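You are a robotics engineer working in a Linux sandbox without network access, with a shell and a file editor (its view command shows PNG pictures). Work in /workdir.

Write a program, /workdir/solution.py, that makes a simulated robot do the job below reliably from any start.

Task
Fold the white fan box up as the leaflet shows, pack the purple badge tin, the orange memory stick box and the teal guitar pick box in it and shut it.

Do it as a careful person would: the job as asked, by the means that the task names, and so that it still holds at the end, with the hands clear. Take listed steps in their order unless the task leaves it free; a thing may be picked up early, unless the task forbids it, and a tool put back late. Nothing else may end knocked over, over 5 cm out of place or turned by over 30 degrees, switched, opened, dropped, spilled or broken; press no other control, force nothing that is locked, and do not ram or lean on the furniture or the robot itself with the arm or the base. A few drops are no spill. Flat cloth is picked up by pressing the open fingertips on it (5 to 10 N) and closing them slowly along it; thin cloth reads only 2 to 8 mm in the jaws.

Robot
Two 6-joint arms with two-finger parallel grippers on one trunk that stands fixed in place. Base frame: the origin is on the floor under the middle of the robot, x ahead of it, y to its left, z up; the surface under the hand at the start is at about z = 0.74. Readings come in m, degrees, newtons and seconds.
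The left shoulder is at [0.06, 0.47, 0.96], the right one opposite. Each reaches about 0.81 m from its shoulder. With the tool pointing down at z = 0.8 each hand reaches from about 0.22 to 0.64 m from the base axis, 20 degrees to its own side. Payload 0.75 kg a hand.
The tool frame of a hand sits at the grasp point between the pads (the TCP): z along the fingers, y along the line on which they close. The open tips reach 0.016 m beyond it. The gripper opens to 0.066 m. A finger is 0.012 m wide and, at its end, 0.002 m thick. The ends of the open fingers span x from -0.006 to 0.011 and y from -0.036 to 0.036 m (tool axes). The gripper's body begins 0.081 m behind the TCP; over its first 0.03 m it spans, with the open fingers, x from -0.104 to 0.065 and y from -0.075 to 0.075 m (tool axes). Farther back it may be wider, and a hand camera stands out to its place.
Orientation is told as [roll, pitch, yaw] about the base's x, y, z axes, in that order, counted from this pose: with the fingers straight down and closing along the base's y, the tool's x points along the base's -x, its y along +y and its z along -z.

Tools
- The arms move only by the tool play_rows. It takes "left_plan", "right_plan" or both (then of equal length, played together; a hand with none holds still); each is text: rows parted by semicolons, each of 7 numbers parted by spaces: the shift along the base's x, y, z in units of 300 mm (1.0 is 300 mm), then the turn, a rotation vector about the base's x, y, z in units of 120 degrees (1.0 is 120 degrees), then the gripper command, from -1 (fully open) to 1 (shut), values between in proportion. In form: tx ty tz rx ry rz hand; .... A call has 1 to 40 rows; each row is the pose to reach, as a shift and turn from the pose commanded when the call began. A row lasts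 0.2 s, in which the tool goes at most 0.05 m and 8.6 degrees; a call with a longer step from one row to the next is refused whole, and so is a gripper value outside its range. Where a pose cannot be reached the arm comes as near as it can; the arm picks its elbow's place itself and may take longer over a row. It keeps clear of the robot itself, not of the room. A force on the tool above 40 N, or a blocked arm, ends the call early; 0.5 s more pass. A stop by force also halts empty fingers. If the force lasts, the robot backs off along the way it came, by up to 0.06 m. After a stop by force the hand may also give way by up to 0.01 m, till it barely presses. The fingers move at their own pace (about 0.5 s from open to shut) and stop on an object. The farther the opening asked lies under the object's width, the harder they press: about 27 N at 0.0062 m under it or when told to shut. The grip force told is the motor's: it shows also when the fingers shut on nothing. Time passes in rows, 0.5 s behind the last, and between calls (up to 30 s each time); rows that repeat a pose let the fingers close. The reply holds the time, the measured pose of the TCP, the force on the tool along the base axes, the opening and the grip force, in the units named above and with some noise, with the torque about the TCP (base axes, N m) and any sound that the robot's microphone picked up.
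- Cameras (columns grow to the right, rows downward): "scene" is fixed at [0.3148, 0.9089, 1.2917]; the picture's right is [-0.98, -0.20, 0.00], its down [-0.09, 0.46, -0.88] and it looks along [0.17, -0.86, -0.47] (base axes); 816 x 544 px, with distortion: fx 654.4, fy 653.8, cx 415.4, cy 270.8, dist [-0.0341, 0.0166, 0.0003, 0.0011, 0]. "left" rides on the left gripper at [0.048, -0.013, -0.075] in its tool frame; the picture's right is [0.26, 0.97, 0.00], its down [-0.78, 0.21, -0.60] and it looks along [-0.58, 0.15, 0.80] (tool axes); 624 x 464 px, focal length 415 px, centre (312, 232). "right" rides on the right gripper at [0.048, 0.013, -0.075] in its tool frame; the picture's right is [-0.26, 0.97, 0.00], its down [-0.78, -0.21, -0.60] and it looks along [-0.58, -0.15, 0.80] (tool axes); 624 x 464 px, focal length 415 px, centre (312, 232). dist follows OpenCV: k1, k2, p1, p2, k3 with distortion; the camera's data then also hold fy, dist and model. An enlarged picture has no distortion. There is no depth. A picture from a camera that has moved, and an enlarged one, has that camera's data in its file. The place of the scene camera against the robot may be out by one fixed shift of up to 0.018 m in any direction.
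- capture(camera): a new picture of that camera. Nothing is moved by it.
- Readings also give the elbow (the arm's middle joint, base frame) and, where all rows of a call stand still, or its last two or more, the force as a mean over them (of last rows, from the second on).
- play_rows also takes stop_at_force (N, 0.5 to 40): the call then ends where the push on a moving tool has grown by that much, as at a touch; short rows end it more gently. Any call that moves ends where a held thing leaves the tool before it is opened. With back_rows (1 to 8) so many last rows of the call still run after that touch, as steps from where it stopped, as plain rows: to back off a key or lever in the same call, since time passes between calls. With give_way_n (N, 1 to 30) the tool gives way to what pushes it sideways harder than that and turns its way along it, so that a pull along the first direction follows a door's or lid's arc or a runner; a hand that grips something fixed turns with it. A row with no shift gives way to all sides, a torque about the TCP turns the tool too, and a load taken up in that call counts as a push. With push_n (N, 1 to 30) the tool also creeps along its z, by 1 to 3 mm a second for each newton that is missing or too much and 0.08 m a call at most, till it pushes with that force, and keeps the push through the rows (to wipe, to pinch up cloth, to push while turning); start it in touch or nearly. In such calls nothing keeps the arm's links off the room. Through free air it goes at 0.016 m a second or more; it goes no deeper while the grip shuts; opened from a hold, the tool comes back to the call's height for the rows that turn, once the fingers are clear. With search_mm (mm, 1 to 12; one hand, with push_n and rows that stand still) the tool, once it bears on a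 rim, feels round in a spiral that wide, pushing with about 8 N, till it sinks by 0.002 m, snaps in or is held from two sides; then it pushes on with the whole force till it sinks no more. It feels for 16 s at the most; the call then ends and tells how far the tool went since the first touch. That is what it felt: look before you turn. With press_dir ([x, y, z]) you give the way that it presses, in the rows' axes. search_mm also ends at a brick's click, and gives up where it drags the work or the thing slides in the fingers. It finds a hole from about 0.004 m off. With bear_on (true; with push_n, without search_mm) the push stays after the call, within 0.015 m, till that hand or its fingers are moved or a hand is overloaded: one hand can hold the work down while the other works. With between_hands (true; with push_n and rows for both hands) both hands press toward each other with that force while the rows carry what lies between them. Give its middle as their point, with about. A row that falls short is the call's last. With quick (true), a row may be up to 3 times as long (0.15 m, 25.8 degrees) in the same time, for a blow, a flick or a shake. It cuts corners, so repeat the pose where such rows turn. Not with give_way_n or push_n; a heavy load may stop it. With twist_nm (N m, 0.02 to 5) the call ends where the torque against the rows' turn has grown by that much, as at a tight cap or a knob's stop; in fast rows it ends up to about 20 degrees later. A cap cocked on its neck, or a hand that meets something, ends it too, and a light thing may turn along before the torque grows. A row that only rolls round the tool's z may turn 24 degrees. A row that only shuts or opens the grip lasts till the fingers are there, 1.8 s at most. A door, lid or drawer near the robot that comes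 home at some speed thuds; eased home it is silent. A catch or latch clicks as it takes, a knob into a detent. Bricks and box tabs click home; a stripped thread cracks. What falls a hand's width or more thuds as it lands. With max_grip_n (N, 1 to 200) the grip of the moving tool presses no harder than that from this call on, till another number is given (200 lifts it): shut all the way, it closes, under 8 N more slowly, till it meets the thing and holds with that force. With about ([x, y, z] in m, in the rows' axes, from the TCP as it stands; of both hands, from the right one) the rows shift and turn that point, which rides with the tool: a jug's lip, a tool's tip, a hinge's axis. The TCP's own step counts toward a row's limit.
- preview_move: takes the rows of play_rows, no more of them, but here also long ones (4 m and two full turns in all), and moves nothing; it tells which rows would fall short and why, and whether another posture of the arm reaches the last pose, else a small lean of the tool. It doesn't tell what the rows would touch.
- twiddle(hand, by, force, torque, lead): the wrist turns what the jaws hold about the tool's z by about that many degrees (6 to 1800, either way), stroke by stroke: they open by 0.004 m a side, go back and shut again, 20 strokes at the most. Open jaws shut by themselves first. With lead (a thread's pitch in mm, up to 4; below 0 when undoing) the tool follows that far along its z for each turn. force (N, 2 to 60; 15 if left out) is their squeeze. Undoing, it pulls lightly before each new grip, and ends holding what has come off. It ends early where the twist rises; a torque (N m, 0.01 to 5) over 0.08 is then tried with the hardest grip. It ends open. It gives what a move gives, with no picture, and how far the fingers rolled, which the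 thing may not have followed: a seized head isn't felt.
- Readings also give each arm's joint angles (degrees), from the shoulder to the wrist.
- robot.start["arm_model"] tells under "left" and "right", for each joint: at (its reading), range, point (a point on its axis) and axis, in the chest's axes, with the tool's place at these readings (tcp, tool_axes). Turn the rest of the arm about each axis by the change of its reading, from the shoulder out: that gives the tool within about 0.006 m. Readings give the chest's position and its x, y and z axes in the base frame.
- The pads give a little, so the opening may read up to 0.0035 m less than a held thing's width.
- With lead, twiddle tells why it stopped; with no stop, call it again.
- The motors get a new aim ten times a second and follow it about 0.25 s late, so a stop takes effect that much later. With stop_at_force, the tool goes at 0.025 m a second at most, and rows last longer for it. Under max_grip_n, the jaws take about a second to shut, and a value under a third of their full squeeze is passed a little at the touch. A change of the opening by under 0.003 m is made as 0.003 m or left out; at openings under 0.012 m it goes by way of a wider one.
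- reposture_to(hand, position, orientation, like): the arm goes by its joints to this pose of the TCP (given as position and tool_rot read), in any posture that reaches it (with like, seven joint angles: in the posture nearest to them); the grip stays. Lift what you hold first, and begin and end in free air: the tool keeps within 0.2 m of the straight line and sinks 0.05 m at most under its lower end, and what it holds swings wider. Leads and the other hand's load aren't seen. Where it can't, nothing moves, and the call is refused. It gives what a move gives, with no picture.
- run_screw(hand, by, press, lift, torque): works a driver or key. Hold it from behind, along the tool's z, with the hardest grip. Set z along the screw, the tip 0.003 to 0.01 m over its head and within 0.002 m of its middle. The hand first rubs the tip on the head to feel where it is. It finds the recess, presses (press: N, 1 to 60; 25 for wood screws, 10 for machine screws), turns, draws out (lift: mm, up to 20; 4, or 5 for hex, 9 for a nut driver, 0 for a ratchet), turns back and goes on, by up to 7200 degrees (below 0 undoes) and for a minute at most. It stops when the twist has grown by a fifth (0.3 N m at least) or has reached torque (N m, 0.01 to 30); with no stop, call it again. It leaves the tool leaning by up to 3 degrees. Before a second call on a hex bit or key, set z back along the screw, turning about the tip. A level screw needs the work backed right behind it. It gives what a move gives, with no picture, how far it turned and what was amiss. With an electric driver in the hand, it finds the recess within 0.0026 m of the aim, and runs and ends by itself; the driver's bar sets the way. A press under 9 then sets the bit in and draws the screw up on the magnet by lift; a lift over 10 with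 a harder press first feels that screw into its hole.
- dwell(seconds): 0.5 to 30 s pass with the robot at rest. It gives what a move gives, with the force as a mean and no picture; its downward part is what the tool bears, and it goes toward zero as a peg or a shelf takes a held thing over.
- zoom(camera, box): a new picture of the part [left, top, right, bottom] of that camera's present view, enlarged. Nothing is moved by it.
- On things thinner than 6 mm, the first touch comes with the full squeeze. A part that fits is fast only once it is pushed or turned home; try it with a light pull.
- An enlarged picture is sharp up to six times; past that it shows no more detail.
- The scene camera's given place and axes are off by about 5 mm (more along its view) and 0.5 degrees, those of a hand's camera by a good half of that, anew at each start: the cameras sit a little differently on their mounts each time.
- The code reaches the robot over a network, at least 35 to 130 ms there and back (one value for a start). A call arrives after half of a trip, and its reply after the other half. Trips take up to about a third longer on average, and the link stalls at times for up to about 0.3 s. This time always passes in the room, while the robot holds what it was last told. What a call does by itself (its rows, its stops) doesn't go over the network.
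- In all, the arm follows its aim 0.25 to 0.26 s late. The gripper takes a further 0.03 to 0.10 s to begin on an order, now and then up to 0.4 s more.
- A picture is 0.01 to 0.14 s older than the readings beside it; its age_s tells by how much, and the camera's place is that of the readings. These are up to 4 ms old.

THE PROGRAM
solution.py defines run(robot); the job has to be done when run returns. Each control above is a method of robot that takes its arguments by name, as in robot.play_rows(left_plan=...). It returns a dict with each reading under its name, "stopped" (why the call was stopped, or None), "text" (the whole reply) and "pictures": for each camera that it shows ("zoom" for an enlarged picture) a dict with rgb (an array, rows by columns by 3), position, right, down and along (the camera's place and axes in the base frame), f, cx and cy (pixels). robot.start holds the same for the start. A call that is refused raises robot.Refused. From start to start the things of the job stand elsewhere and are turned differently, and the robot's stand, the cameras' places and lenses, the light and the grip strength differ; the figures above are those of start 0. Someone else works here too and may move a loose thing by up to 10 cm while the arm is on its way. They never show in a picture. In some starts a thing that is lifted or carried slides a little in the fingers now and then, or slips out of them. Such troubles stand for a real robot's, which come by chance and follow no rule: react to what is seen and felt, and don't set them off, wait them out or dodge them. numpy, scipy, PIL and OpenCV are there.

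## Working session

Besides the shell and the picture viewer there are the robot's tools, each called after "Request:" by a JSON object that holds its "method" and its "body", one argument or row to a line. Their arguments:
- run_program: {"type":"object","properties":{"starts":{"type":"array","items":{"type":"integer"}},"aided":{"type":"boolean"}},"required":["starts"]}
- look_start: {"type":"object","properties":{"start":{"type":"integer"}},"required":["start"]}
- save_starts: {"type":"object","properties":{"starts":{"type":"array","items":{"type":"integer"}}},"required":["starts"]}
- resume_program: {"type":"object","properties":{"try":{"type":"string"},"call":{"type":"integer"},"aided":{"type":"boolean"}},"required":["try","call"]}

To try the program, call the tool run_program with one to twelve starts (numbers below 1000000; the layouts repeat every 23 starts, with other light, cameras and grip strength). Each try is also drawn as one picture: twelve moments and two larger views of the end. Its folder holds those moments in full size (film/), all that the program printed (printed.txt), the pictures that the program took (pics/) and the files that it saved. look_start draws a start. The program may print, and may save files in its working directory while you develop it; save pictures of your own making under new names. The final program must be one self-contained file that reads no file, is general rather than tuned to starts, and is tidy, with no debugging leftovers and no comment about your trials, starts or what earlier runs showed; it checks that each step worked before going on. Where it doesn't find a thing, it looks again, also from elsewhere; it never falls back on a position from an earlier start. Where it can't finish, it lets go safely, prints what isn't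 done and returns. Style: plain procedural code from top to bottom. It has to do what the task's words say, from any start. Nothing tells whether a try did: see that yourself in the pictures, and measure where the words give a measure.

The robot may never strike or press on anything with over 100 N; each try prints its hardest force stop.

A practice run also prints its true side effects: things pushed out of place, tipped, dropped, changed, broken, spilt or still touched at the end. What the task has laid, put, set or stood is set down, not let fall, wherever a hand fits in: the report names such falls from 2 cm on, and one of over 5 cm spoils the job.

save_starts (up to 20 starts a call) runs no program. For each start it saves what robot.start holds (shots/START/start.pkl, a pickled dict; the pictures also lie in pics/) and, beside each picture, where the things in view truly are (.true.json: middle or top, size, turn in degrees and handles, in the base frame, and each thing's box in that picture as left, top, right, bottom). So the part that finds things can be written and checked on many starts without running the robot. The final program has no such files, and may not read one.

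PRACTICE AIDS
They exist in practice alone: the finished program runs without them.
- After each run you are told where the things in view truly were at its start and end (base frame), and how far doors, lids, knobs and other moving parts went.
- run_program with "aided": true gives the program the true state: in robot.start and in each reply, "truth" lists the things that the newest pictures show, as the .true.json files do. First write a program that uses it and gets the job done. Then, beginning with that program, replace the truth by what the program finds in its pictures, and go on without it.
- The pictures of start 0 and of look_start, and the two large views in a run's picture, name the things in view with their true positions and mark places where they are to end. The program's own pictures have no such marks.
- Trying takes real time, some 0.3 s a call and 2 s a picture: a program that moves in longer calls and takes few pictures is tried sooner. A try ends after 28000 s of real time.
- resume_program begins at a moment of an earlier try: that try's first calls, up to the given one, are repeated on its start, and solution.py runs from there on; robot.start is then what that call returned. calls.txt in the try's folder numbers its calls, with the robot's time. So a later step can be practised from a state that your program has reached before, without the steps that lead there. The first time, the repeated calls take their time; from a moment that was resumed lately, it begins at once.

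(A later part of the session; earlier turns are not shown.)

```bash
cd /workdir; cat src/d_fold.py
```

```text
# ---------------------------------------------------------------- folding

# For each flap that is pinched up: the panel whose edge the outer finger takes, and where (u, v in mm)
EDGES = {'sideL': ('sideL', -131.7, 0), 'sideR': ('sideR', 131.7, 0),
         'wingL': ('wingL', -119.2, 0), 'wingR': ('wingR', 119.2, 0),
         'inner': ('inner', 0, -164.3), 'front': ('top', 0, -121), 'tuck': ('tuck', 0, 278.7)}
HELD_BY_FRONT = ('sideL', 'sideR', 'front_earL', 'front_earR')
WALL_ROLLED, WALL_SPRUNG = dict(front=90, top=87, inner=93), dict(front=50, top=32, inner=57)
LID_SHUT, LID_SPRUNG = dict(back=89, lid=87, tuck=92), dict(back=47, lid=42, tuck=65)
ROLL_LINE = -.035  # where along the box the left hand rolls the front wall
LID_LINE = -.025  # where along the box both hands work on the lid


def crease_frame(name, along=0.0):
    """On the underside of the parent panel at a crease: x towards the flap, y along the crease, z to the inside."""
    parent, point, axis, _, _ = PANELS[name]
    y = -np.r_[axis, 0.0]
    flat = pose(np.r_[point, 0] / 1000 + np.abs(y) * along, np.column_stack([np.cross(y, UP), y, UP]))
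    return BOX['pose'] @ panel_poses({**BOX['angles'], 'top': 0})[parent] @ flat


def across(x, z, lean, gap, side, finger=-1):
    """Tool pose in a crease frame, closing across the crease and leaning inwards, with the tip of the inner (-1)
    or outer (1) finger at x, z."""
    closing = np.array([cos(lean), 0, sin(lean)])
    R = axes([sin(lean), 0, -cos(lean)], side * closing)
    return pose(np.array([x, 0, z]) - finger * closing * gap / 2 - R @ [.0025, 0, TIP], R)


def path(h, frame, steps):
    """A plan through (pose in the frame, opening) steps."""
    plan = []
    for T, gap in steps:
        plan += line(h, [frame @ T], gap, .012, 7.5, plan[-1][0] if plan else None)
    return plan


def follow(h, frame, steps, **options):
    return play({h: path(h, frame, steps)}, **options)


def flap_gap(angle, length, anchor, lean):
    """Opening at which the outer finger touches a flap at this angle while the inner tip stands on its anchor."""
    turn = angle - lean
    to_hinge = np.array([anchor, -THICK / 2])
    if turn > 90:
        return (THICK / 2 + to_hinge @ [sin(angle), -cos(angle)]) / sin(turn)
    edge = to_hinge + length * np.array([cos(angle), sin(angle)]) + THICK / 2 * np.array([sin(angle), -cos(angle)])
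    return edge @ [cos(lean), sin(lean)] - .09 * max(edge @ [-sin(lean), cos(lean)], 0)


def pinch_plan(start, goal, length, anchor, most):
    """A list of (flap angle, lean, opening) for a pinch whose inner tip stands this far from the crease."""
    first = -2.5 if start < 8 else 0
    angles = np.linspace(start, goal, int((goal - start) / 4) + 2)
    leans = np.linspace(first, most, 200)
    steps, lean = [], first
    for a in angles:
        # The edge keeps its place on the pad while it is lifted by friction; later it slides on the leaning finger.
        up_pad = length * sin(a - leans) - anchor * sin(leans)
        held = length * sin(start - first) - anchor * sin(first)
        lean = max(lean, leans[np.abs(up_pad - held).argmin()] if a < 90 else 0, most * np.clip((a - 70) / 45, -1, 1))
        if lean >= most and a - lean < 47 and steps and steps[-1][1] >= most:
            break
        gap = flap_gap(a, length, anchor, lean)
        if a - lean > 90 and (anchor * cos(lean) < length * cos(180 - a + lean) + .002
                              or anchor * sin(lean) / sin(a - lean) < .016):
            break
        steps.append((a, lean, gap))
    return [s for i, s in enumerate(steps) if s[0] < 30 or (len(steps) - i) % 2]


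def flap(name):
    """How steep and how long a flap is, from its crease to the edge that the outer finger takes."""
    panel, u, v = EDGES[name]
    T = inv(crease_frame(name)) @ BOX['pose'] @ panel_poses(BOX['angles'])[panel]
    edge = apply(T, [u / 1000, v / 1000, THICK / 2])
    return np.degrees(np.arctan2(edge[2] - THICK / 2, edge[0])), np.hypot(edge[2] - THICK / 2, edge[0])


def pinch_entry(name):
    """For a flap as it stands: its angle and length, the inner tip's distance from the crease, how much farther out
    the hand has to come down, and from which height."""
    start, length = flap(name)
    anchor = min(OPEN - .006 - length * cos(start), length - .003)
    if name != 'front':
        return start, length, anchor, .003, .02 + length * sin(start)
    x, z = roof_point(*(BOX['angles'][k] for k in ('front', 'top', 'inner')), .0433)
    return start, length, anchor, max(x + .009 - OPEN + anchor, .005), z + .02


def pinch(h, name, goal, along=0.0, most=38):
    """One fingertip holds the card down beside the crease, the other lifts the flap and bends it towards this angle."""
    start, length, anchor, wide, height = pinch_entry(name)
    steps = pinch_plan(start, goal, length, anchor, most)
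    first, (_, lean, last) = steps[0][1], steps[-1]
    frame = crease_frame(name, along)
    stages = (height, first, OPEN), (0, first, OPEN), (0, lean, last)
    i, q = choose(h, [[frame @ across(wide - anchor, z, a, g, side) for z, a, g in stages] for side in (1, -1)])
    side = (1, -1)[i]
    travel(h, q, OPEN)
    refresh(h)
    start, length, anchor, wide, height = pinch_entry(name)
    steps = pinch_plan(start, goal, length, anchor, most)
    first, low = steps[0][1], .011 + max(wide - anchor, 0) * np.tan(np.radians(min(start, 45)))
    way = (wide - anchor, height - .01), (wide - anchor, low), (-anchor, .01)
    follow(h, crease_frame(name, along), [(across(x, z, first, OPEN, side), OPEN) for x, z in way])
    refresh(h)
    frame = crease_frame(name, along)
    tip = lambda: (0, -side * opening(h) / 2, TIP)  # DEV
    push = -(15 if start < 15 else 12 if start < 50 else 10) * UP - 3 * frame[:3, 0]
    follow(h, frame, [(across(-anchor, z, first - .5, OPEN, side), OPEN) for z in (.008, .004, THICK, THICK)],
           push=-8 * UP)
    deep = .011 if start < 50 else .006
    follow(h, frame, [(across(-anchor, THICK, first, steps[0][2], side), steps[0][2] - deep)] * 5,
           max_grip_n=10 if start < 50 else 30, push=push)
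    felt = opening(h), STATE['reply'][h + '_grip_force']  # DEV
    if start < 50 and abs(opening(h) - steps[0][2]) < .007:
        anchor += opening(h) + .001 - steps[0][2]
        steps = pinch_plan(start, goal, length, anchor, most)
    squeeze = deep, .007 if start < 8 else .0045
    way = [(across(-anchor, THICK, lean, gap, side), gap - np.interp(lean, (10, 35), squeeze))
           for _, lean, gap in steps]
    done = follow(h, frame, way[1:] + way[-1:], push=push)
    say('%s %.0f>%.0f rm%.0f an%.0f (%.0f/%.0f)' % (SHORT[name], start, steps[-1][0], STATE['room'], anchor * 1000, felt[0] * 1000, felt[1]), h, tip())  # DEV
    # Ease the flap back to about where it will stay, so that it does not snap off the finger.
    here = inv(frame) @ tool(h)
    lean, x = np.degrees(np.arcsin(here[0, 2])), apply(here, [0, -side * opening(h) / 2, TIP])[0]
    _, eased, gap = next(s for s in steps if s[0] > .6 * (steps[-1][0] - 12) - 8 or s is steps[-1])
    eased, gap = min(eased, lean), max(gap + .002, opening(h))
    way = [(lean + (eased - lean) * t, opening(h) + (gap - opening(h)) * t) for t in np.r_[0, 0, np.linspace(0, 1, 8)]]
    follow(h, frame, [(across(x, THICK, a, g, side), g) for a, g in way], push=-4 * UP * done, despite='stopped')
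    if name == 'front':
        way = (0, THICK, eased), (0, .014, 0), (.012, .02, 0), (.012, .085, 0)
        follow(h, frame, [(across(x + dx, z, a, OPEN, side), OPEN) for dx, z, a in way])
    else:
        move(h, [aim(h) @ pose([0, 0, -back]) for back in (0, 0, .012, .06)], min(opening(h) + .008, OPEN))


def tilt_for(h, point):
    """How far the fingers have to point away from the shoulder to reach a place on the table."""
    return np.interp(np.hypot(*(point - shoulder(h))[:2]), (.53, .62, .7), (0, 18, 40))


def reaching(h, point, tilt=None, spin=0):
    """Tool pose with the fingertips at a point, tilted so that they point away from the shoulder."""
    tilt = tilt_for(h, point) if tilt is None else tilt
    R = rot(UP, heading(point - shoulder(h))) @ rot([0, 1, 0], -tilt) @ rot(UP, spin) @ DOWN
    return pose(point - R @ [.0025, 0, TIP], R)


def drag(h, spot):
    """Draw the flat blank along under the fingertips until the middle of its floor is at this spot."""
    way = [reaching(h, p + THICK * UP) for p in np.linspace(BOX['pose'][:3, 3], spot, 4)]
    _, q = choose(h, [[lifted(way[0], .05)] + way])
    travel(h, q, 0)
    move(h, [lifted(way[0], .012), lifted(way[0], .003)], step=.015)
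    move(h, way[:1] * 3 + way + way[-1:], step=.015, push=-7 * UP + 3 * unit(spot - BOX['pose'][:3, 3]))
    let_go(h)
    BOX['pose'] = pose(spot, BOX['pose'][:3, :3])


def nudged(turn):
    """Where the flat blank gets to when it is turned by a push on a wing."""
    return BOX['pose'] @ turn_about([0, -.105, 0], UP, turn)


def nudge(h, turn, height):
    """Turn the flat blank by pushing a wing's edge with the pad of one finger, this far clear of the table.
    False if the fingertip caught on the table."""
    s = np.sign(turn)

    def at(angle, side):
        edge = nudged(angle) @ pose([s * .1192, .19, height], rot(UP, 90 - 90 * s))
        tilt = tilt_for(h, edge[:3, 3]) * edge[:3, 1] @ unit(edge[:3, 3] - shoulder(h))
        return edge @ pose([0, 0, .004 * abs(sin(tilt))], rot([1, 0, 0], tilt)) @ across(0, 0, -8, OPEN, side, 1)
    angles = np.linspace(-3 * s, turn, 8)
    i, q = choose(h, [[lifted(at(angles[0], side), .06)] + [at(a, side) for a in angles] for side in (1, -1)])
    travel(h, q, OPEN)
    refresh(h)
    way = [at(a, (1, -1)[i]) for a in angles]
    move(h, [lifted(way[0], .012), lifted(way[0], .004)] + way[:1] * 2, step=.012)
    free = move(h, way + way[-1:], step=.008, stop_at_force=24)
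    say('nudge', h)  # DEV
    move(h, [aim(h) @ pose([0, (1, -1)[i] * .004, -.008]), lifted(aim(h), .06)])
    BOX['pose'] = nudged(turn * free)
    return free


def carry(h, goal):
    """Take the box by a side wall and slide it to this pose."""
    start = BOX['pose']
    grips = [pose([s * .0865, 0, .023 + TIP], rot(UP, spin) @ DOWN) for s in (-1, 1) for spin in (90, -90)]
    way = [between(start, goal, t) for t in np.linspace(0, 1, 5)]
    i, q = choose(h, [[lifted(start @ G, .05)] + [T @ G for T in way] for G in grips])
    travel(h, q, .04)
    refresh(h)
    start, G = BOX['pose'], grips[i]
    out = pose([np.sign(G[0, 3]) * .006, 0, 0])
    move(h, [start @ out @ G], .032, step=.015)
    move(h, [start @ G] * 4, 0, max_grip_n=25)
    say('wall', h)  # DEV
    move(h, [between(start, goal, t) @ G for t in np.linspace(0, 1, 5)[1:]], step=.015, turn=5)
    move(h, [goal @ out @ G] * 2, .028)
    move(h, [lifted(aim(h), .06)])
    BOX['pose'] = goal
    say('carried rm%.0f' % STATE['room'], h)  # DEV


def hold_lid():
    """Press the lid's end on the table with the right hand's fingertips, and keep pressing."""
    point = apply(BOX['pose'], [0, .255, THICK])
    for spin in (90, -90):
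        T = reaching('right', point, max(tilt_for('right', point) + 1, 20), spin)
        _, q = choose('right', [[lifted(T, .04), T]])
        if off_bar('right', ik('right', T, q)) > .05:
            break
    travel('right', q, .03)
    move('right', [lifted(T, .008), T], step=.01)
    move('right', [T] * 4, push=-10 * UP)
    say('hold rm%.0f' % STATE['room'], 'right')  # DEV


def let_go(h):
    if lowest(h, ARM[h]['q']) < .06:
        move(h, [aim(h)] * 2 + [lifted(aim(h), .05)])


def fold_ear(h, name, goal):
    """Take an ear between the fingers and turn it about its crease."""
    parent, point, _, outline, _ = PANELS[name]
    right, back = np.sign(outline[0][0]), np.sign(point[1])

    def at(angle, side, up=0.0):
        ear = BOX['pose'] @ panel_poses({**BOX['angles'], parent: 86, name: angle})[name]
        R = axes([-right, 0, 0], [0, 0, side])
        tips = np.array([right * (.114 + up), point[1] / 1000 + back * .036, THICK / 2])
        return ear @ pose(tips - R @ [.0025, 0, TIP], R)
    start = BOX['angles'][name]
    angles = np.linspace(start, goal, int((goal - start) / 10) + 2)
    i, q = choose(h, [[at(start, side, .04)] + [at(a, side) for a in angles] for side in (1, -1)])
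    side = (1, -1)[i]
    travel(h, q, .03, .06)
    refresh(h)
    move(h, [at(start, side)], step=.012)
    move(h, [at(start, side)] * 3, 0, max_grip_n=200)
    move(h, [at(a, side) for a in angles] + [at(goal, side)], turn=8)
    rest = .6 * (goal - 12)
    move(h, [at(a, side) for a in np.linspace(goal, rest, 6)], turn=8)
    move(h, [at(rest, side)] * 2 + [at(rest, side, .04)], .016)


def roof_point(front, top, inner, down):
    """In the front crease's frame: a point on the outside of the inner wall, this far from its crease."""
    def way(a):
        return np.array([cos(a), sin(a)])
    return (np.array([0, THICK / 2]) + .045 * way(front) + .007 * way(front + top) + down * way(front + top + inner)
            + THICK / 2 * way(front + top + inner - 90))


def roll_plan():
    """Two lists of (inner tip's x, z, lean, opening) in the front crease's frame. The inner fingertip pushes the wall
    up by the inner wall's root; then, with the outer finger backing the wall, it folds the inner wall over and slides
    down inside."""
    rest = np.array([BOX['angles'][k] for k in ('front', 'top', 'inner')])
    upright = np.array([89, rest[1] + 7, rest[2] + 7])
    tips = [roof_point(*(rest + (upright - rest) * [t, t ** .3, t ** .3]), .007) for t in np.linspace(0, 1, 8)]
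    raising = [(x, z, -40, .023) for x, z in [tips[0] + [.01, .01]] + tips]
    rolling = [(x, z, lean, (THICK / 2 + .001 - x) / cos(lean)) for x, z, lean in (
        (-.0135, .048, -39), (-.0145, .045, -37), (-.0155, .041, -32), (-.017, .036, -24),
        (-.0185, .03, -14), (-.02, .024, -4), (-.021, .018, 5))]
    return raising, rolling


def roll_front():
    """Roll the front wall over with the left hand, which ends with the double wall clamped between its fingers.
    False if it does not."""
    h, raising, rolling = 'left', *roll_plan()
    x, z, lean, gap = raising[0]
    frame = crease_frame('front', ROLL_LINE)
    stages = [(x + .015, z + .04, lean, gap)] + (raising + rolling)[::2]
    _, q = choose(h, [[frame @ across(*s, 1) for s in stages]])
    travel(h, q, gap)
    refresh(h)
    frame = crease_frame('front', ROLL_LINE)
    tip = lambda: (0, -opening(h) / 2, TIP)  # DEV
    raising, rolling = ([(across(*s, 1), s[3]) for s in steps] for steps in roll_plan())
    follow(h, frame, raising[:1], max_grip_n=200)
    for steps, inwards, down in ((raising[1:], 2, 2), (rolling[:3], 1, 6), (rolling[3:], 1, 2)):
        done = follow(h, frame, steps, push=-inwards * frame[:3, 0] - down * UP)
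        say('roll rm%.0f' % STATE['room'], h, tip())  # DEV
        if not done:
            move(h, [aim(h) @ pose([0, 0, -.08])], .026, step=.015)
            return False
    closing = np.r_[np.linspace(.022, .006, 8), 0, 0]
    follow(h, frame, [(across(.002, .02, 2, max(gap, .01), 1, 1), gap) for gap in closing])
    say('shut', h, tip())  # DEV
    BOX['angles'].update(dict.fromkeys(HELD_BY_FRONT, 89), front=90, top=60, inner=120)
    return .005 < opening(h) < .013


def haul(goals):
    """Slide the box, which the left hand holds, through these poses."""
    BOX['pose'] = BOX['pose'] @ pose([0, apply(inv(BOX['pose']) @ tool('left'), TIP * UP)[1] + .066, 0])
    held = inv(BOX['pose']) @ aim('left')
    way = [BOX['pose']] + goals
    move('left', [between(A, B, t) @ held for A, B in zip(way, way[1:]) for t in np.linspace(0, 1, 5)[1:]],
         step=.015, turn=5)
    BOX['pose'] = pose((tool('left')[:3, 3] - aim('left')[:3, 3]) * [1, 1, 0]) @ goals[-1]
    say('hauled', 'left')  # DEV


def unclamp():
    move('left', [aim('left')] * 3, .03)
    move('left', [aim('left')] * 2 + [lifted(aim('left'), .08)], .06)


def seat_tabs():
    """The right hand presses on top of the double wall while the left eases and tightens its clamp, till the tabs
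    click into their slots. False if they do not."""
    def at(z, spin):
        point = apply(BOX['pose'], [.06, -.064, z])
        return reaching('right', point, tilt_for('right', point) + 3, spin)
    i, q = choose('right', [[at(.11, spin), at(.045, spin)] for spin in (90, -90)])
    spin = (90, -90)[i]
    travel('right', q, OPEN)
    with suppress(Moved):
        refresh('right', .3)
    move('right', [at(z, spin) for z in (.1, .1, .1, .062, .056, .053)], 0, step=.012)
    move('right', [at(.051, spin)] * 4, push=-6 * UP)
    move('right', [at(.0485, spin)] * 4, push=-17 * UP)
    say('top rm%.0f gap %.0f' % (STATE['room'], 1000 * body_gap(joints('left'), joints('right'))), 'right')  # DEV
    height, seated = tool('right')[2, 3], STATE['clicked']
    for _ in range(6):
        last = seated
        for gap in (.013, 0):
            grip('left', gap)
            seated |= STATE['clicked'] or height - tool('right')[2, 3] > .002
            print('%.1f' % (1000 * (height - tool('right')[2, 3])), end=' ')  # DEV
        if last:
            break
    say('seated %s' % seated, 'right')  # DEV
    let_go('right')
    return seated


def bend_strip(h, anchor=.003):
    """Crease the narrow strip on top of the front wall: one fingertip stands in its crease, the other turns it up."""
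    reach, height = roof_point(0, BOX['angles']['top'], BOX['angles']['inner'], .0433) - [.045, 0]
    wide = min(reach + anchor + .012, OPEN)
    frame = crease_frame('top')
    stages = (height + .015, 0, wide), (0, 0, wide), (0, 45, .003)
    i, q = choose(h, [[frame @ across(-anchor, z, lean, gap, side) for z, lean, gap in stages] for side in (1, -1)])
    side = (1, -1)[i]
    tip = lambda: (0, -side * opening(h) / 2, TIP)  # DEV
    travel(h, q, wide)
    refresh(h)
    follow(h, crease_frame('top'), [(across(-anchor - .002, .01, 0, wide, side), wide)])
    refresh(h)
    frame = crease_frame('top')
    push = -13 * UP - 5 * frame[:3, 0]
    follow(h, frame, [(across(-anchor, z, 0, wide, side), wide) for z in (.008, .004, THICK, THICK)], push=-8 * UP)
    closing = np.r_[np.linspace(wide, .012, 12), .012]
    follow(h, frame, [(across(-anchor, THICK, 0, gap, side), gap - .003) for gap in closing], push=push, max_grip_n=18)
    for leans in ((0, 5, 10), (15, 20, 25, 30), (35, 40, 45, 45)):
        way = [(across(-anchor, THICK, lean, np.interp(lean, (0, 45), (.011, .005)), side), 0) for lean in leans]
        follow(h, frame, way, push=push, max_grip_n=18 if leans[0] < 10 else 200)
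    say('strip rm%.0f' % STATE['room'], h, tip())  # DEV
    easing = (45, .008), (45, .008), (38, .014), (30, .02), (20, .026), (10, .032), (5, .036)
    follow(h, frame, [(across(-anchor - .001, THICK, lean, gap, side), gap) for lean, gap in easing],
           push=-4 * UP, despite='stopped')
    move(h, [aim(h)] * 2 + [aim(h) @ pose([0, 0, -.07])])


def from_front(x, z, gap=0):
    """In the back crease's frame: the right hand's pose with its upper fingertip at x, z, and its opening."""
    return across(x, z, 38, gap, -1, 1), gap


def steady():
    """Hold the box with the right hand: one fingertip on top of the front wall, the other before it.
    Returns how the box as the right hand sees it is shifted from where the left hand sees it."""
    way = [from_front(-.1335, z, .008) for z in (.1, .058, .053, .047)]
    _, q = choose('right', [[crease_frame('back', LID_LINE) @ T for T, _ in way]])
    travel('right', q, OPEN)
    known = BOX['pose']
    refresh('right', .3)
    shift, BOX['pose'] = BOX['pose'] @ inv(known), known
    for _ in range(4):
        frame = shift @ crease_frame('back', LID_LINE)
        grip('right', .008, max_grip_n=200)
        follow('right', frame, way)
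        follow('right', frame, way[-1:] * 4, push=-8 * UP + 2 * frame[:3, 0])
        height = apply(inv(frame) @ tool('right'), [0, -opening('right') / 2, TIP])[2]
        say('steady rm%.0f z%.1f sh%s' % (STATE['room'], height * 1000, (1000 * (inv(known) @ shift @ known)[:2, 3]).round()), 'right')  # DEV
        if .0425 < height < .051:
            return shift
        follow('right', frame, [from_front(-.1335, z, .016) for z in (.05, .053, .06, .1)])
        shift = pose(frame[:3, 0] * (.005 if height < .046 else -.005)) @ shift
    raise Moved


def lift_lid():
    """Take the lid up by its tuck, so that it stays raised and a finger gets behind it."""
    h, creases = 'left', ('back', 'lid', 'tuck')
    start = np.array([BOX['angles'][name] for name in creases])
    raised, rest = np.array([62, 26, start[2] - 13]), np.array([26, 12, start[2] - 6])

    def at(angles, side, up=0.0):
        tuck = BOX['pose'] @ panel_poses({**BOX['angles'], **dict(zip(creases, angles))})['tuck']
        return tuck @ pose([.04, .262 + up, THICK / 2], axes([0, -1, 0], [0, 0, side])) @ pose([-.0025, 0, -TIP])
    way = np.linspace(start, raised, 8)
    i, q = choose(h, [[at(start, side, .04)] + [at(a, side) for a in way] for side in (1, -1)])
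    side = (1, -1)[i]
    travel(h, q, .03, .07)
    refresh(h)
    move(h, [at(start, side)], step=.012)
    move(h, [at(start, side)] * 3, 0, max_grip_n=200)
    move(h, [at(a, side) for a in way] + [at(raised, side)], step=.02)
    say('lifted rm%.0f gap %.0f' % (STATE['room'], 1000 * body_gap(joints('left'), joints('right'))), h)  # DEV
    move(h, [at(a, side) for a in np.linspace(raised, rest, 5)], step=.02)
    move(h, [at(rest, side)] * 2 + [at(rest, side, .04)], .024)
    BOX['angles'].update(back=24, lid=8)


def on_lid(back, lid, down, tuck=None):
    """In the back crease's frame: a point on the outside of the lid, or of the tuck, this far from their crease."""
    def way(a):
        return np.array([cos(a), sin(a)])
    corner = np.array([0, THICK / 2]) + .0452 * way(back) + .1281 * way(back + lid)
    slope = back + lid + (tuck or 0)
    return corner + (down if tuck else -down) * way(slope) + THICK / 2 * way(slope - 90)


def from_behind(lid, side, clear=0.0):
    """The left hand's pose and opening with one fingertip on the lid and the other behind the upright back wall."""
    x, z = on_lid(90, lid, np.interp(lid, (63, 87), (.074, .071)))
    return across(x, z, -np.degrees(np.arccos((THICK / 2 + clear - x) / .062)), .062, side), .062


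def raising_plan(side):
    """The upper fingertip gets under the lid's end, pushes it upright, slides down and presses the back wall home."""
    tips = []
    for back, lid in np.linspace((BOX['angles']['back'], BOX['angles']['lid']), (66, 24), 5):
        steep = max(back + lid, 60)
        tips.append(on_lid(back, lid, 0) - .02 * np.array([cos(steep), sin(steep)]))
    tips = [tips[0] + [.04, .007], tips[0] + [.008, -.006]] + tips
    tips += [on_lid(68, 24, .05), on_lid(70, 25, .074), on_lid(80, 35, .074)]
    return [(across(*tip, -55, .062, side), .062) for tip in tips] + [from_behind(lid, side, .005) for lid in (44, 50)]


def too_high(h):
    return tool(h)[2, 3] - aim(h)[2, 3]


def insist(h, push, most):
    """Press harder, until the hand is as low as it is meant to be. Returns the push that this takes."""
    for _ in range(4):
        if too_high(h) < .0012 or -push[2] > most:
            break
        push = push - 600 * min(too_high(h), .005) * UP
        move(h, [aim(h)] * 3, push=push)
    return push


def shut_lid(shift):
    """The left hand folds the lid over and backs the rear wall; the right hand leaves the front wall, turns the tuck in
    and guides it down behind that wall."""
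    frame = crease_frame('back', LID_LINE)
    back, front_frame = frame[:3, 0], shift @ frame
    i, q = choose('left', [[frame @ T for T, _ in raising_plan(side) + [from_behind(90, side)]] for side in (1, -1)])
    side = (1, -1)[i]
    tip = lambda: (0, -side * opening('left') / 2, TIP)  # DEV
    travel('left', ik('left', lifted(fk('left', q), .06), q), .062, .16)
    follow('left', frame, raising_plan(side), max_grip_n=200)
    say('lid rm%.0f side %d' % (STATE['room'], side), 'left', tip())  # DEV
    follow('right', front_frame, [from_front(*p) for p in (
        (-.1335, .05, .016), (-.1335, .053, .016), (-.136, .062, .016), (-.14, .064, .016), (-.163, .062, .016),
        (-.163, .06, .016), (-.163, .055, 0), (-.162, .04, 0), (-.16, .037, 0), (-.145, .036, 0))])
    say('off', 'right')  # DEV
    push = -2 * UP - back
    follow('left', frame, [from_behind(lid, side, clear) for lid, clear in ((55, .004), (60, .002), (63, 0), (63, 0))],
           push=push)
    push = insist('left', push, 12)
    say('lid %.1f' % push[2], 'left', tip())  # DEV
    bent = BOX['angles']['tuck']
    x, z = on_lid(90, 63, .023, bent)
    follow('right', front_frame, [from_front(*p) for p in ((-.162, .045), (x - .03, z), (x - .01, z + .01))])
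    say('at tuck', 'right')  # DEV
    follow('right', front_frame, [from_front(*on_lid(90, 63, .023, a)) for a in np.linspace(bent, 108, 7)],
           push=2 * back)
    say('turned', 'right')  # DEV

    def guide(lids, squeeze):
        tips = [on_lid(90, lid, np.interp(lid, (75, 79), (.023, .016)), np.interp(lid, (70, 79), (108, 102)))
                for lid in lids]
        play({'left': path('left', frame, [from_behind(lid, side) for lid in lids]),
              'right': path('right', front_frame, [from_front(*p) for p in tips])},
             push={'left': push - squeeze * (back + UP / 2), 'right': (3 + squeeze) * back})

    # If the lid does not come down, the tuck stands on the front wall: ease the lid and squeeze the tuck farther in.
    for squeeze in (3, 6, 9):
        guide([63] * 4, squeeze)
        guide(np.r_[63, np.linspace(63, 79, 8)], squeeze)
        say('sq', 'left', tip())  # DEV
        guide([79] * 3, 0)
        harder = insist('left', push, 7)  # DEV+
        say('in', 'right'); say('%.1f' % harder[2], 'left', tip())  # DEV
        if too_high('left') < .003:
            break
        guide(np.linspace(77, 61, 7), squeeze)
    else:
        follow('right', front_frame, [from_front(x, .08) for x in (-.14, -.165)] + [from_front(-.165, .12)])
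        BOX['angles'].update(LID_SPRUNG)
        follow('left', frame, raising_plan(side)[::-1])
        return
    follow('right', front_frame, [from_front(*p) for p in ((-.13, .057), (-.147, .063), (-.16, .1))])
    say('out', 'left', tip())  # DEV
    follow('left', frame, [from_behind(lid, side, .003) for lid in (82, 85, 87, 87)], push=-2 * UP, stop_at_force=18)
    say('down', 'left', tip())  # DEV
    T, gap = from_behind(87, side)
    follow('left', frame, [(pose([x, 0, z]) @ T, gap) for x, z in ((.003, .004), (.01, .015), (.01, .08))])
    BOX['angles'].update(LID_SHUT)


def press_lid():
    """Press the lid home near its front edge. False if the fingers do not meet it there."""
    def at(z, spin):
        return BOX['pose'] @ pose([0, -.04, z + TIP], rot(UP, spin) @ DOWN)
    spins = (0, 180)
    i, q = choose('left', [[at(.1, spin), at(.047, spin)] for spin in spins])
    travel('left', q, .05)
    move('left', [at(z, spins[i]) for z in (.07, .05, .048, .048)], step=.006, push=-5 * UP, stop_at_force=22)
    say('pressed', 'left')  # DEV
    height, borne = apply(inv(BOX['pose']) @ tool('left'), TIP * UP)[2], force('left')[2]
    let_go('left')
    return bool(height < .054 and (height > .0435 or borne > 10))
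```

```bash
cd /workdir; cat src/a_arm.py
```

```text
"""Fold the fan box from its flat blank, pack three goods in it and shut it.

The blank is modelled as panels joined by creases. The model is fitted to the edges in the cameras' pictures, first to
calibrate the arms and then after every fold, to see where the box lies and how far each crease has sprung back.
Lengths are in metres and angles in degrees; a pose is a 4 x 4 matrix; h names a hand and q its joint angles.
"""
import re
from contextlib import suppress

import numpy as np
import cv2
from scipy.optimize import least_squares
from scipy.spatial.transform import Rotation

UP = np.array([0.0, 0.0, 1.0])
DOWN = np.diag([-1.0, 1.0, -1.0])
HANDS = ('left', 'right')
TABLE = 0.74
OPEN = 0.066
TIP = 0.016
BAR = (.175, .834)  # front and top of the robot's bar that carries the shoulders
JOINTS = [0, 1, 3, 4, 5, 6]
SOFTNESS = np.array([.9, .26, .25, 1.0, .9, 4.0])  # degrees that each joint gives under 1 N m
FELT_SOFTNESS = np.array([.65, .28, .21, .73, .25, 2.3])  # the same, under 1 N m of the force reading
STATE = {}
ARM = {h: {} for h in HANDS}


class Stuck(Exception):
    """A step could not be done."""


class Moved(Exception):
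    """A thing is not where it was last seen."""


# ---------------------------------------------------------------- poses

def sin(deg):
    return np.sin(np.radians(deg))


def cos(deg):
    return np.cos(np.radians(deg))


def unit(v):
    return np.asarray(v, float) / np.linalg.norm(v)


def exp(w):
    return cv2.Rodrigues(np.asarray(w, float))[0]


def log(R):
    return Rotation.from_matrix(R).as_rotvec()


def rot(axis, deg):
    return exp(unit(axis) * np.radians(deg))


def pose(p=(0, 0, 0), R=np.eye(3)):
    T = np.eye(4)
    T[:3, :3], T[:3, 3] = R, p
    return T


def inv(T):
    return pose(-T[:3, :3].T @ T[:3, 3], T[:3, :3].T)


def apply(T, X):
    return np.asarray(X, float) @ T[:3, :3].T + T[:3, 3]


def turn_about(point, axis, deg):
    R = rot(axis, deg)
    return pose(np.asarray(point, float) - R @ point, R)


def between(A, B, t):
    return pose(A[:3, 3] + (B[:3, 3] - A[:3, 3]) * t, exp(log(B[:3, :3] @ A[:3, :3].T) * t) @ A[:3, :3])


def lifted(T, height):
    return pose(height * UP) @ T


def heading(v):
    return np.degrees(np.arctan2(v[1], v[0]))


def apart(A, B):
    """Distance and angle in degrees between two poses."""
    return np.linalg.norm(A[:3, 3] - B[:3, 3]), np.degrees(np.linalg.norm(log(A[:3, :3] @ B[:3, :3].T)))


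def axes(z, y):
    """Tool orientation with the fingers along z, closing along y."""
    z = unit(z)
    y = unit(np.asarray(y, float) - z * np.dot(y, z))
    return np.column_stack([np.cross(y, z), y, z])


# ---------------------------------------------------------------- arms

def chain(h, q):
    """Tool pose, Jacobian and joint places for joint angles q."""
    m = ARM[h]
    T, turns, points = m['chest'], [], []
    for axis, point, angle in zip(m['axis'], m['point'], q - m['at']):
        turns.append(T[:3, :3] @ axis)
        points.append(T[:3, :3] @ point + T[:3, 3])
        R = exp(axis * np.radians(angle))
        T = T @ pose(point - R @ point, R)
    T = T @ m['tool']
    turns, points = np.array(turns), np.array(points)
    return T, np.vstack([np.cross(turns, T[:3, 3] - points).T, turns.T]), points


def fk(h, q):
    return chain(h, q)[0]


def ik(h, T, q):
    """Joint angles near q for tool pose T, or None."""
    q = np.array(q, float)
    for _ in range(40):
        F, J, _ = chain(h, q)
        e = np.r_[T[:3, 3] - F[:3, 3], cv2.Rodrigues(T[:3, :3] @ F[:3, :3].T)[0].ravel()]
        if np.abs(e).max() < 2e-5:
            return q
        d = np.degrees(np.linalg.solve(J.T @ J + 1e-6 * np.eye(6), J.T @ e))
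        q += d * min(1, 25 / np.abs(d).max())
    return None


def joint_room(h, q):
    """Degrees left to the nearest joint limit or singular posture; below 0 if q is not usable."""
    if q is None:
        return -99.0
    low, high = ARM[h]['range'].T
    return min((q - low - 6).min(), (high - 6 - q).min(), q[2] - 22, 158 - q[2], abs(q[4]) - 8)


def postures(h, T):
    """The usable elbow-up joint angles for tool pose T."""
    found = []
    wrist = T[:3, 3] - .2 * T[:3, 2] - shoulder(h)
    if not .12 < np.linalg.norm(wrist) < .59:
        return found
    waist = heading(wrist) * ARM[h]['axis'][0][2]
    for roll in (-90, 90):
        q = ik(h, T, [waist, 25, 90, 0, 60, roll])
        if q is not None:
            break
    if q is not None:
        for flip in (q, q * [1, 1, 1, 1, -1, 1] + [0, 0, 0, 180, 0, 180]):
            flip = (flip + 180) % 360 - 180
            if joint_room(h, flip) > 0:
                found.append(flip)
    return found


def weight_torque(h, q):
    """The torque of the arm's own weight on each joint."""
    T, J, points = chain(h, q)
    masses = ((1, .8, (points[1] + points[2]) / 2), (2, .6, (points[2] + points[4]) / 2),
              (4, .9, points[4] + .08 * T[:3, 2]), (5, .1, points[4] + .09 * T[:3, 2] - .07 * T[:3, 0]))
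    return np.array([sum(np.cross(c - points[j], -9.81 * m * UP) @ J[3:, j] for k, m, c in masses if k >= j)
                     for j in range(6)])


def servo_error(h, q):
    """Per joint, in degrees: how far it sags under the arm's weight, and how far friction makes it trail."""
    g = weight_torque(h, q)
    return g * [0, -.11, -.11, .3, -.15, -4], np.array([.18, .27 + .07 * abs(g[1]), .38, .18, .22, .15])


def read_pose(h):
    r = STATE['reply']
    return pose(r[h + '_position'], Rotation.from_euler('xyz', r[h + '_tool_rot'], degrees=True).as_matrix() @ DOWN)


def read_joints(h):
    q = np.array(STATE['reply'][h + '_joint angles'])[JOINTS]
    fine = ik(h, read_pose(h), q)
    return q if fine is None or np.abs(fine - q).max() > .5 else fine


def joints(h):
    """The true joint angles: those read, with the calibrated offsets."""
    return read_joints(h) + ARM[h]['offset']


def tool(h):
    return fk(h, joints(h))


def aim(h):
    """The tool pose in which the last plan ended."""
    return fk(h, ARM[h]['q'])


def force(h):
    return np.array(STATE['reply'].get(h + '_mean force', STATE['reply'][h + '_ft_force']))


def opening(h):
    return STATE['reply'][h + '_finger_gap']


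def felt_command(h):
    """The command under which the arm would be where it is and bear the load that it feels."""
    q, reply = read_joints(h), STATE['reply']
    torques = chain(h, q)[1].T @ np.r_[reply[h + '_ft_force'], reply[h + '_wrist_torque']]
    return fk(h, q + servo_error(h, q)[0] - FELT_SOFTNESS * torques)


def set_up(robot):
    start = robot.start
    STATE.update(robot=robot, reply=start, scene=start['pictures']['scene'], clicked=False)
    for h in HANDS:
        m = start['arm_model'][h]
        ARM[h].update({k: np.array(m[k], float)[JOINTS] for k in ('at', 'range', 'point', 'axis')})
        ARM[h].update(chest=pose(start['chest position'], np.array(start['chest axes']).T),
                      tool=pose(m['tcp'], exp(log(np.array(m['tool_axes']).T))),
                      offset=np.zeros(6), gap=OPEN, push=np.zeros(3), load=[])
        ARM[h]['axis'] /= np.linalg.norm(ARM[h]['axis'], axis=1)[:, None]
        ARM[h]['q'] = read_joints(h)
        ARM[h]['sent'] = felt_command(h)


def send(plans, **options):
    """Play rows given as commanded poses and openings. False if the call ended early."""
    rows = {}
    for h, plan in plans.items():
        last = ARM[h]['sent']
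        rows[h + '_plan'] = ';'.join(' '.join('%.6f' % x for x in np.r_[
            (T[:3, 3] - last[:3, 3]) / .3, np.degrees(log(T[:3, :3] @ last[:3, :3].T)) / 120,
            np.clip(1 - 2 * gap / OPEN, -1, 1)]) for T, gap in plan)
    reply = STATE['reply'] = STATE['robot'].play_rows(**rows, **options)
    ended = bool(reply['stopped']) or 'out of reach' in reply['text']
    STATE['clicked'] |= 'click' in reply['text']
    for h, plan in plans.items():
        ARM[h]['sent'], ARM[h]['gap'] = plan[-1]
    for h in HANDS:
        # A stop makes the robot drop both hands' commands; so does an overload, which shows only in the lost push.
        sent, felt, here = ARM[h]['sent'], felt_command(h), read_pose(h)
        slack = apart(felt, sent)[0] > .018 and apart(felt, here)[0] < .5 * apart(sent, here)[0]
        if reply['stopped'] or (ended and h in plans) or (slack and ARM[h]['push'][2] < -5):
            if not ended: print('SILENT', h, (1000 * (felt_command(h) - ARM[h]['sent'])[:3, 3]).round())  # DEV
            ARM[h].update(sent=felt, q=joints(h), push=np.zeros(3), lost=True)
    CALLS.append((ncall(), {h: (ARM[h]['sent'], read_pose(h), force(h)) for h in HANDS}, reply['text'], list(plans), options))  # DEV
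    for l in reply['text'].split('\n'):  # DEV
        if not l.startswith(('stopped', 'left', 'right', 'chest', 'time', 'stops so')):  # DEV
            print('TEXT', l[:150])  # DEV
    if ended:  # DEV
        print('ENDED', str(reply['stopped'])[:STATE.get('verb', 70)])  # DEV
    return not ended


def play(plans, push=(0, 0, 0), despite='held thing left', **options):
    """Take the hands through lists of (true joint angles, opening), making up for sag and friction. With push the
    commands lie so far beyond that the fingertips press with that force on what they touch. After the kind of stop
    named in despite, such as that for card which springs off the fingers, the plan is taken up again, four times at
    most. False if it ended early."""
    count = max(len(p) for p in plans.values())
    commands = {h: [(ARM[h]['sent'], ARM[h]['gap'])] * count for h in HANDS}
    for h, plan in plans.items():
        press = np.array(push.get(h, (0, 0, 0)) if isinstance(push, dict) else push, float)
        before, way = (ARM[h]['q'], ARM[h].get('way', 0)) if ARM[h]['push'].any() else (joints(h), np.zeros(6))
        commands[h] = []
        for i, (q, gap) in enumerate(plan + plan[-1:] * (count - len(plan))):
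            if np.abs(q - before).max() > 1e-3:
                way = np.clip((q - before) / .06, -1, 1)
            sag, friction = servo_error(h, q)
            T, J, _ = chain(h, q)
            load = ARM[h]['push'] + (press - ARM[h]['push']) * min((i + 1) / min(count, 3), 1)
            give = SOFTNESS * (J.T @ np.r_[load, np.cross(T[:3, 2] * TIP, load)])
            commands[h].append((fk(h, q - ARM[h]['offset'] + sag + way * friction + give), gap))
            before = q
        ARM[h].update(q=before, way=way, push=press)
    goal = {h: {k: ARM[h][k] for k in ('q', 'push')} for h in HANDS}
    at, moving, carry_on = 0, list(plans), 4
    while at < count:
        rows, steps = {h: [] for h in moving}, []
        for i in range(at, count):
            last = {h: rows[h][-1][0] if rows[h] else ARM[h]['sent'] for h in moving}
            n = max(int(max(np.divide(apart(last[h], commands[h][i][0]), (.05, 8.6))) / .97) + 1 for h in moving)
            if len(steps) + n > 40:
                break
            steps += [i] * n
            for h in moving:
                rows[h] += [(between(last[h], commands[h][i][0], (k + 1) / n), commands[h][i][1]) for k in range(n)]
        if send(rows, **options):
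            at = steps[-1] + 1
        elif carry_on and re.search(despite, STATE['reply']['stopped'] or ''):
            row = re.search(r'row (\d+)', STATE['reply']['stopped'])
            at, carry_on = steps[min(max(int(row[1]) - 2, 0), len(steps) - 1)] if row else steps[-1], carry_on - 1
            moving = [h for h in HANDS if h in plans or goal[h]['push'].any()]
        else:
            return False
    for h in moving:
        ARM[h].update(goal[h])
    return True


def line(h, poses, gap=None, step=.03, turn=6.5, start=None):
    """A plan along straight lines through these tool poses."""
    q = ARM[h]['q'] if start is None else start
    A, plan = fk(h, q), []
    for B in poses:
        n = int(max(np.divide(apart(A, B), (step, turn))) + .999) or 1
        for i in range(n):
            q = ik(h, between(A, B, (i + 1) / n), q)
            if joint_room(h, q) < -4:
                raise Stuck('the %s arm does not reach' % h)
            plan.append((q, ARM[h]['gap'] if gap is None else gap))
        A = B
    return plan


def swing(h, goal, gap=None, start=None):
    """A plan straight through joint space."""
    q = ARM[h]['q'] if start is None else start
    way = [fk(h, q + (goal - q) * t) for t in np.linspace(0, 1, 9)]
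    n = int(8 * max(max(np.divide(apart(A, B), (.04, 8))) for A, B in zip(way, way[1:]))) + 1
    return [(q + (goal - q) * (i + 1) / n, ARM[h]['gap'] if gap is None else gap) for i in range(n)]


def move(h, poses, gap=None, step=.03, turn=6.5, **options):
    return play({h: line(h, poses, gap, step, turn)}, **options)


def grip(h, gap, **options):
    return send({h: [(ARM[h]['sent'], gap)]}, **options)


def settle(h, tolerance=.0007, tries=3):
    """Nudge the command until the hand is where it is meant to be."""
    for _ in range(tries):
        off = ARM[h]['q'] - joints(h)
        if np.linalg.norm(apply(aim(h), TIP * UP) - apply(tool(h), TIP * UP)) < tolerance and np.abs(off).max() < .6:
            return
        sag, friction = servo_error(h, ARM[h]['q'])
        rest = read_joints(h) + sag
        lead = ik(h, ARM[h]['sent'], rest) - rest
        way = np.sign(off) * (np.abs(off) > .04)
        lead = np.where(way == 0, lead, way * np.maximum(way * lead, .85 * friction) + off)
        send({h: [(fk(h, rest + lead), ARM[h]['gap'])]})


def resync(h):
    """Make the commanded pose known again by giving it outright, in free air."""
    T = felt_command(h)
    turn = Rotation.from_matrix(T[:3, :3] @ DOWN).as_euler('xyz', degrees=True)
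    STATE['reply'] = STATE['robot'].reposture_to(hand=h, position=T[:3, 3].tolist(), orientation=turn.tolist(),
                                                 like=STATE['reply'][h + '_joint angles'])
    ARM[h].update(sent=T, q=joints(h), lost=False)


def shoulder(h):
    return apply(ARM[h]['chest'], ARM[h]['point'][1])


def lowest(h, q):
    """Height of the hand's lowest part over the table."""
    return np.vstack(arm_bodies(h, q, ARM[h]['gap'])[:6])[:, 2].min() - TABLE


def off_bar(h, q):
    """How far the hand keeps from the robot's bar."""
    return np.linalg.norm(np.maximum(np.vstack(arm_bodies(h, q, OPEN)[:6])[:, ::2] - BAR, 0), axis=1).min()


def room_along(h, q, poses):
    """The least joint room on the way through these poses, less something for wide swings of the wrist."""
    try:
        way = np.array([q] + [p for p, _ in line(h, poses, step=.04, turn=10, start=q)])
    except Stuck:
        return -99.0
    return min(min(joint_room(h, p) for p in way), 25) - max(np.abs(np.diff(way, axis=0)).max(initial=0) - 20, 0)


def choose(h, options):
    """Of several lists of poses, the one that the arm follows best: its index and first joint angles."""
    rated = [(room_along(h, q, poses[1:]), -np.abs(q - ARM[h]['q']).max(), i, q)
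             for i, poses in enumerate(options) for q in postures(h, poses[0])]
    if not rated or max(r[0] for r in rated) < -3:
        raise Stuck('the %s arm does not reach' % h)
    STATE['room'] = max(rated, key=lambda r: r[0] + r[1] / 30)[0]  # DEV
    return max(rated, key=lambda r: r[0] + r[1] / 30)[2:]


def way_over(h, goal, clear):
    """Joint angles above the hand and above the goal, between which the hand stays this high over the table."""
    for extra in (0, .04, .08, .12, .16, .2):
        ends = [ik(h, lifted(fk(h, q), max(clear + extra - lowest(h, q), 0)), q) for q in (ARM[h]['q'], goal)]
        if ends[0] is not None and ends[1] is not None and min(
                lowest(h, ends[0] + (ends[1] - ends[0]) * t) for t in np.linspace(0, 1, 12)) > clear - .015:
            return ends
    raise Stuck('the %s arm finds no way' % h)


def travel(h, goal, gap=None, clear=.1):
    """Go to these joint angles over the top of the work, and check that the hand has arrived."""
    clear = max(clear, model_points(SAMPLES, BOX['angles'])[:, 2].max() + .025)
    for higher in (0, .02, .05):
        here, there = way_over(h, goal, clear + higher)
        plan = line(h, [fk(h, here)], step=.04) + swing(h, there, gap, here)
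        if ARM[h].get('lost'):
            if not play({h: plan}):
                continue
            resync(h)
            plan = []
        arrived = play({h: plan + line(h, [fk(h, goal)], gap, start=there)})
        LOG.append((h, ARM[h]['q'], joints(h), ARM[h]['way']))  # DEV
        if arrived and apart(tool(h), aim(h))[0] < .013:
            return
        print('NOT THERE', h, '%.0f' % (1000 * apart(tool(h), aim(h))[0]))  # DEV
        ARM[h]['lost'] = True
    raise Stuck('the %s arm is blocked' % h)
```

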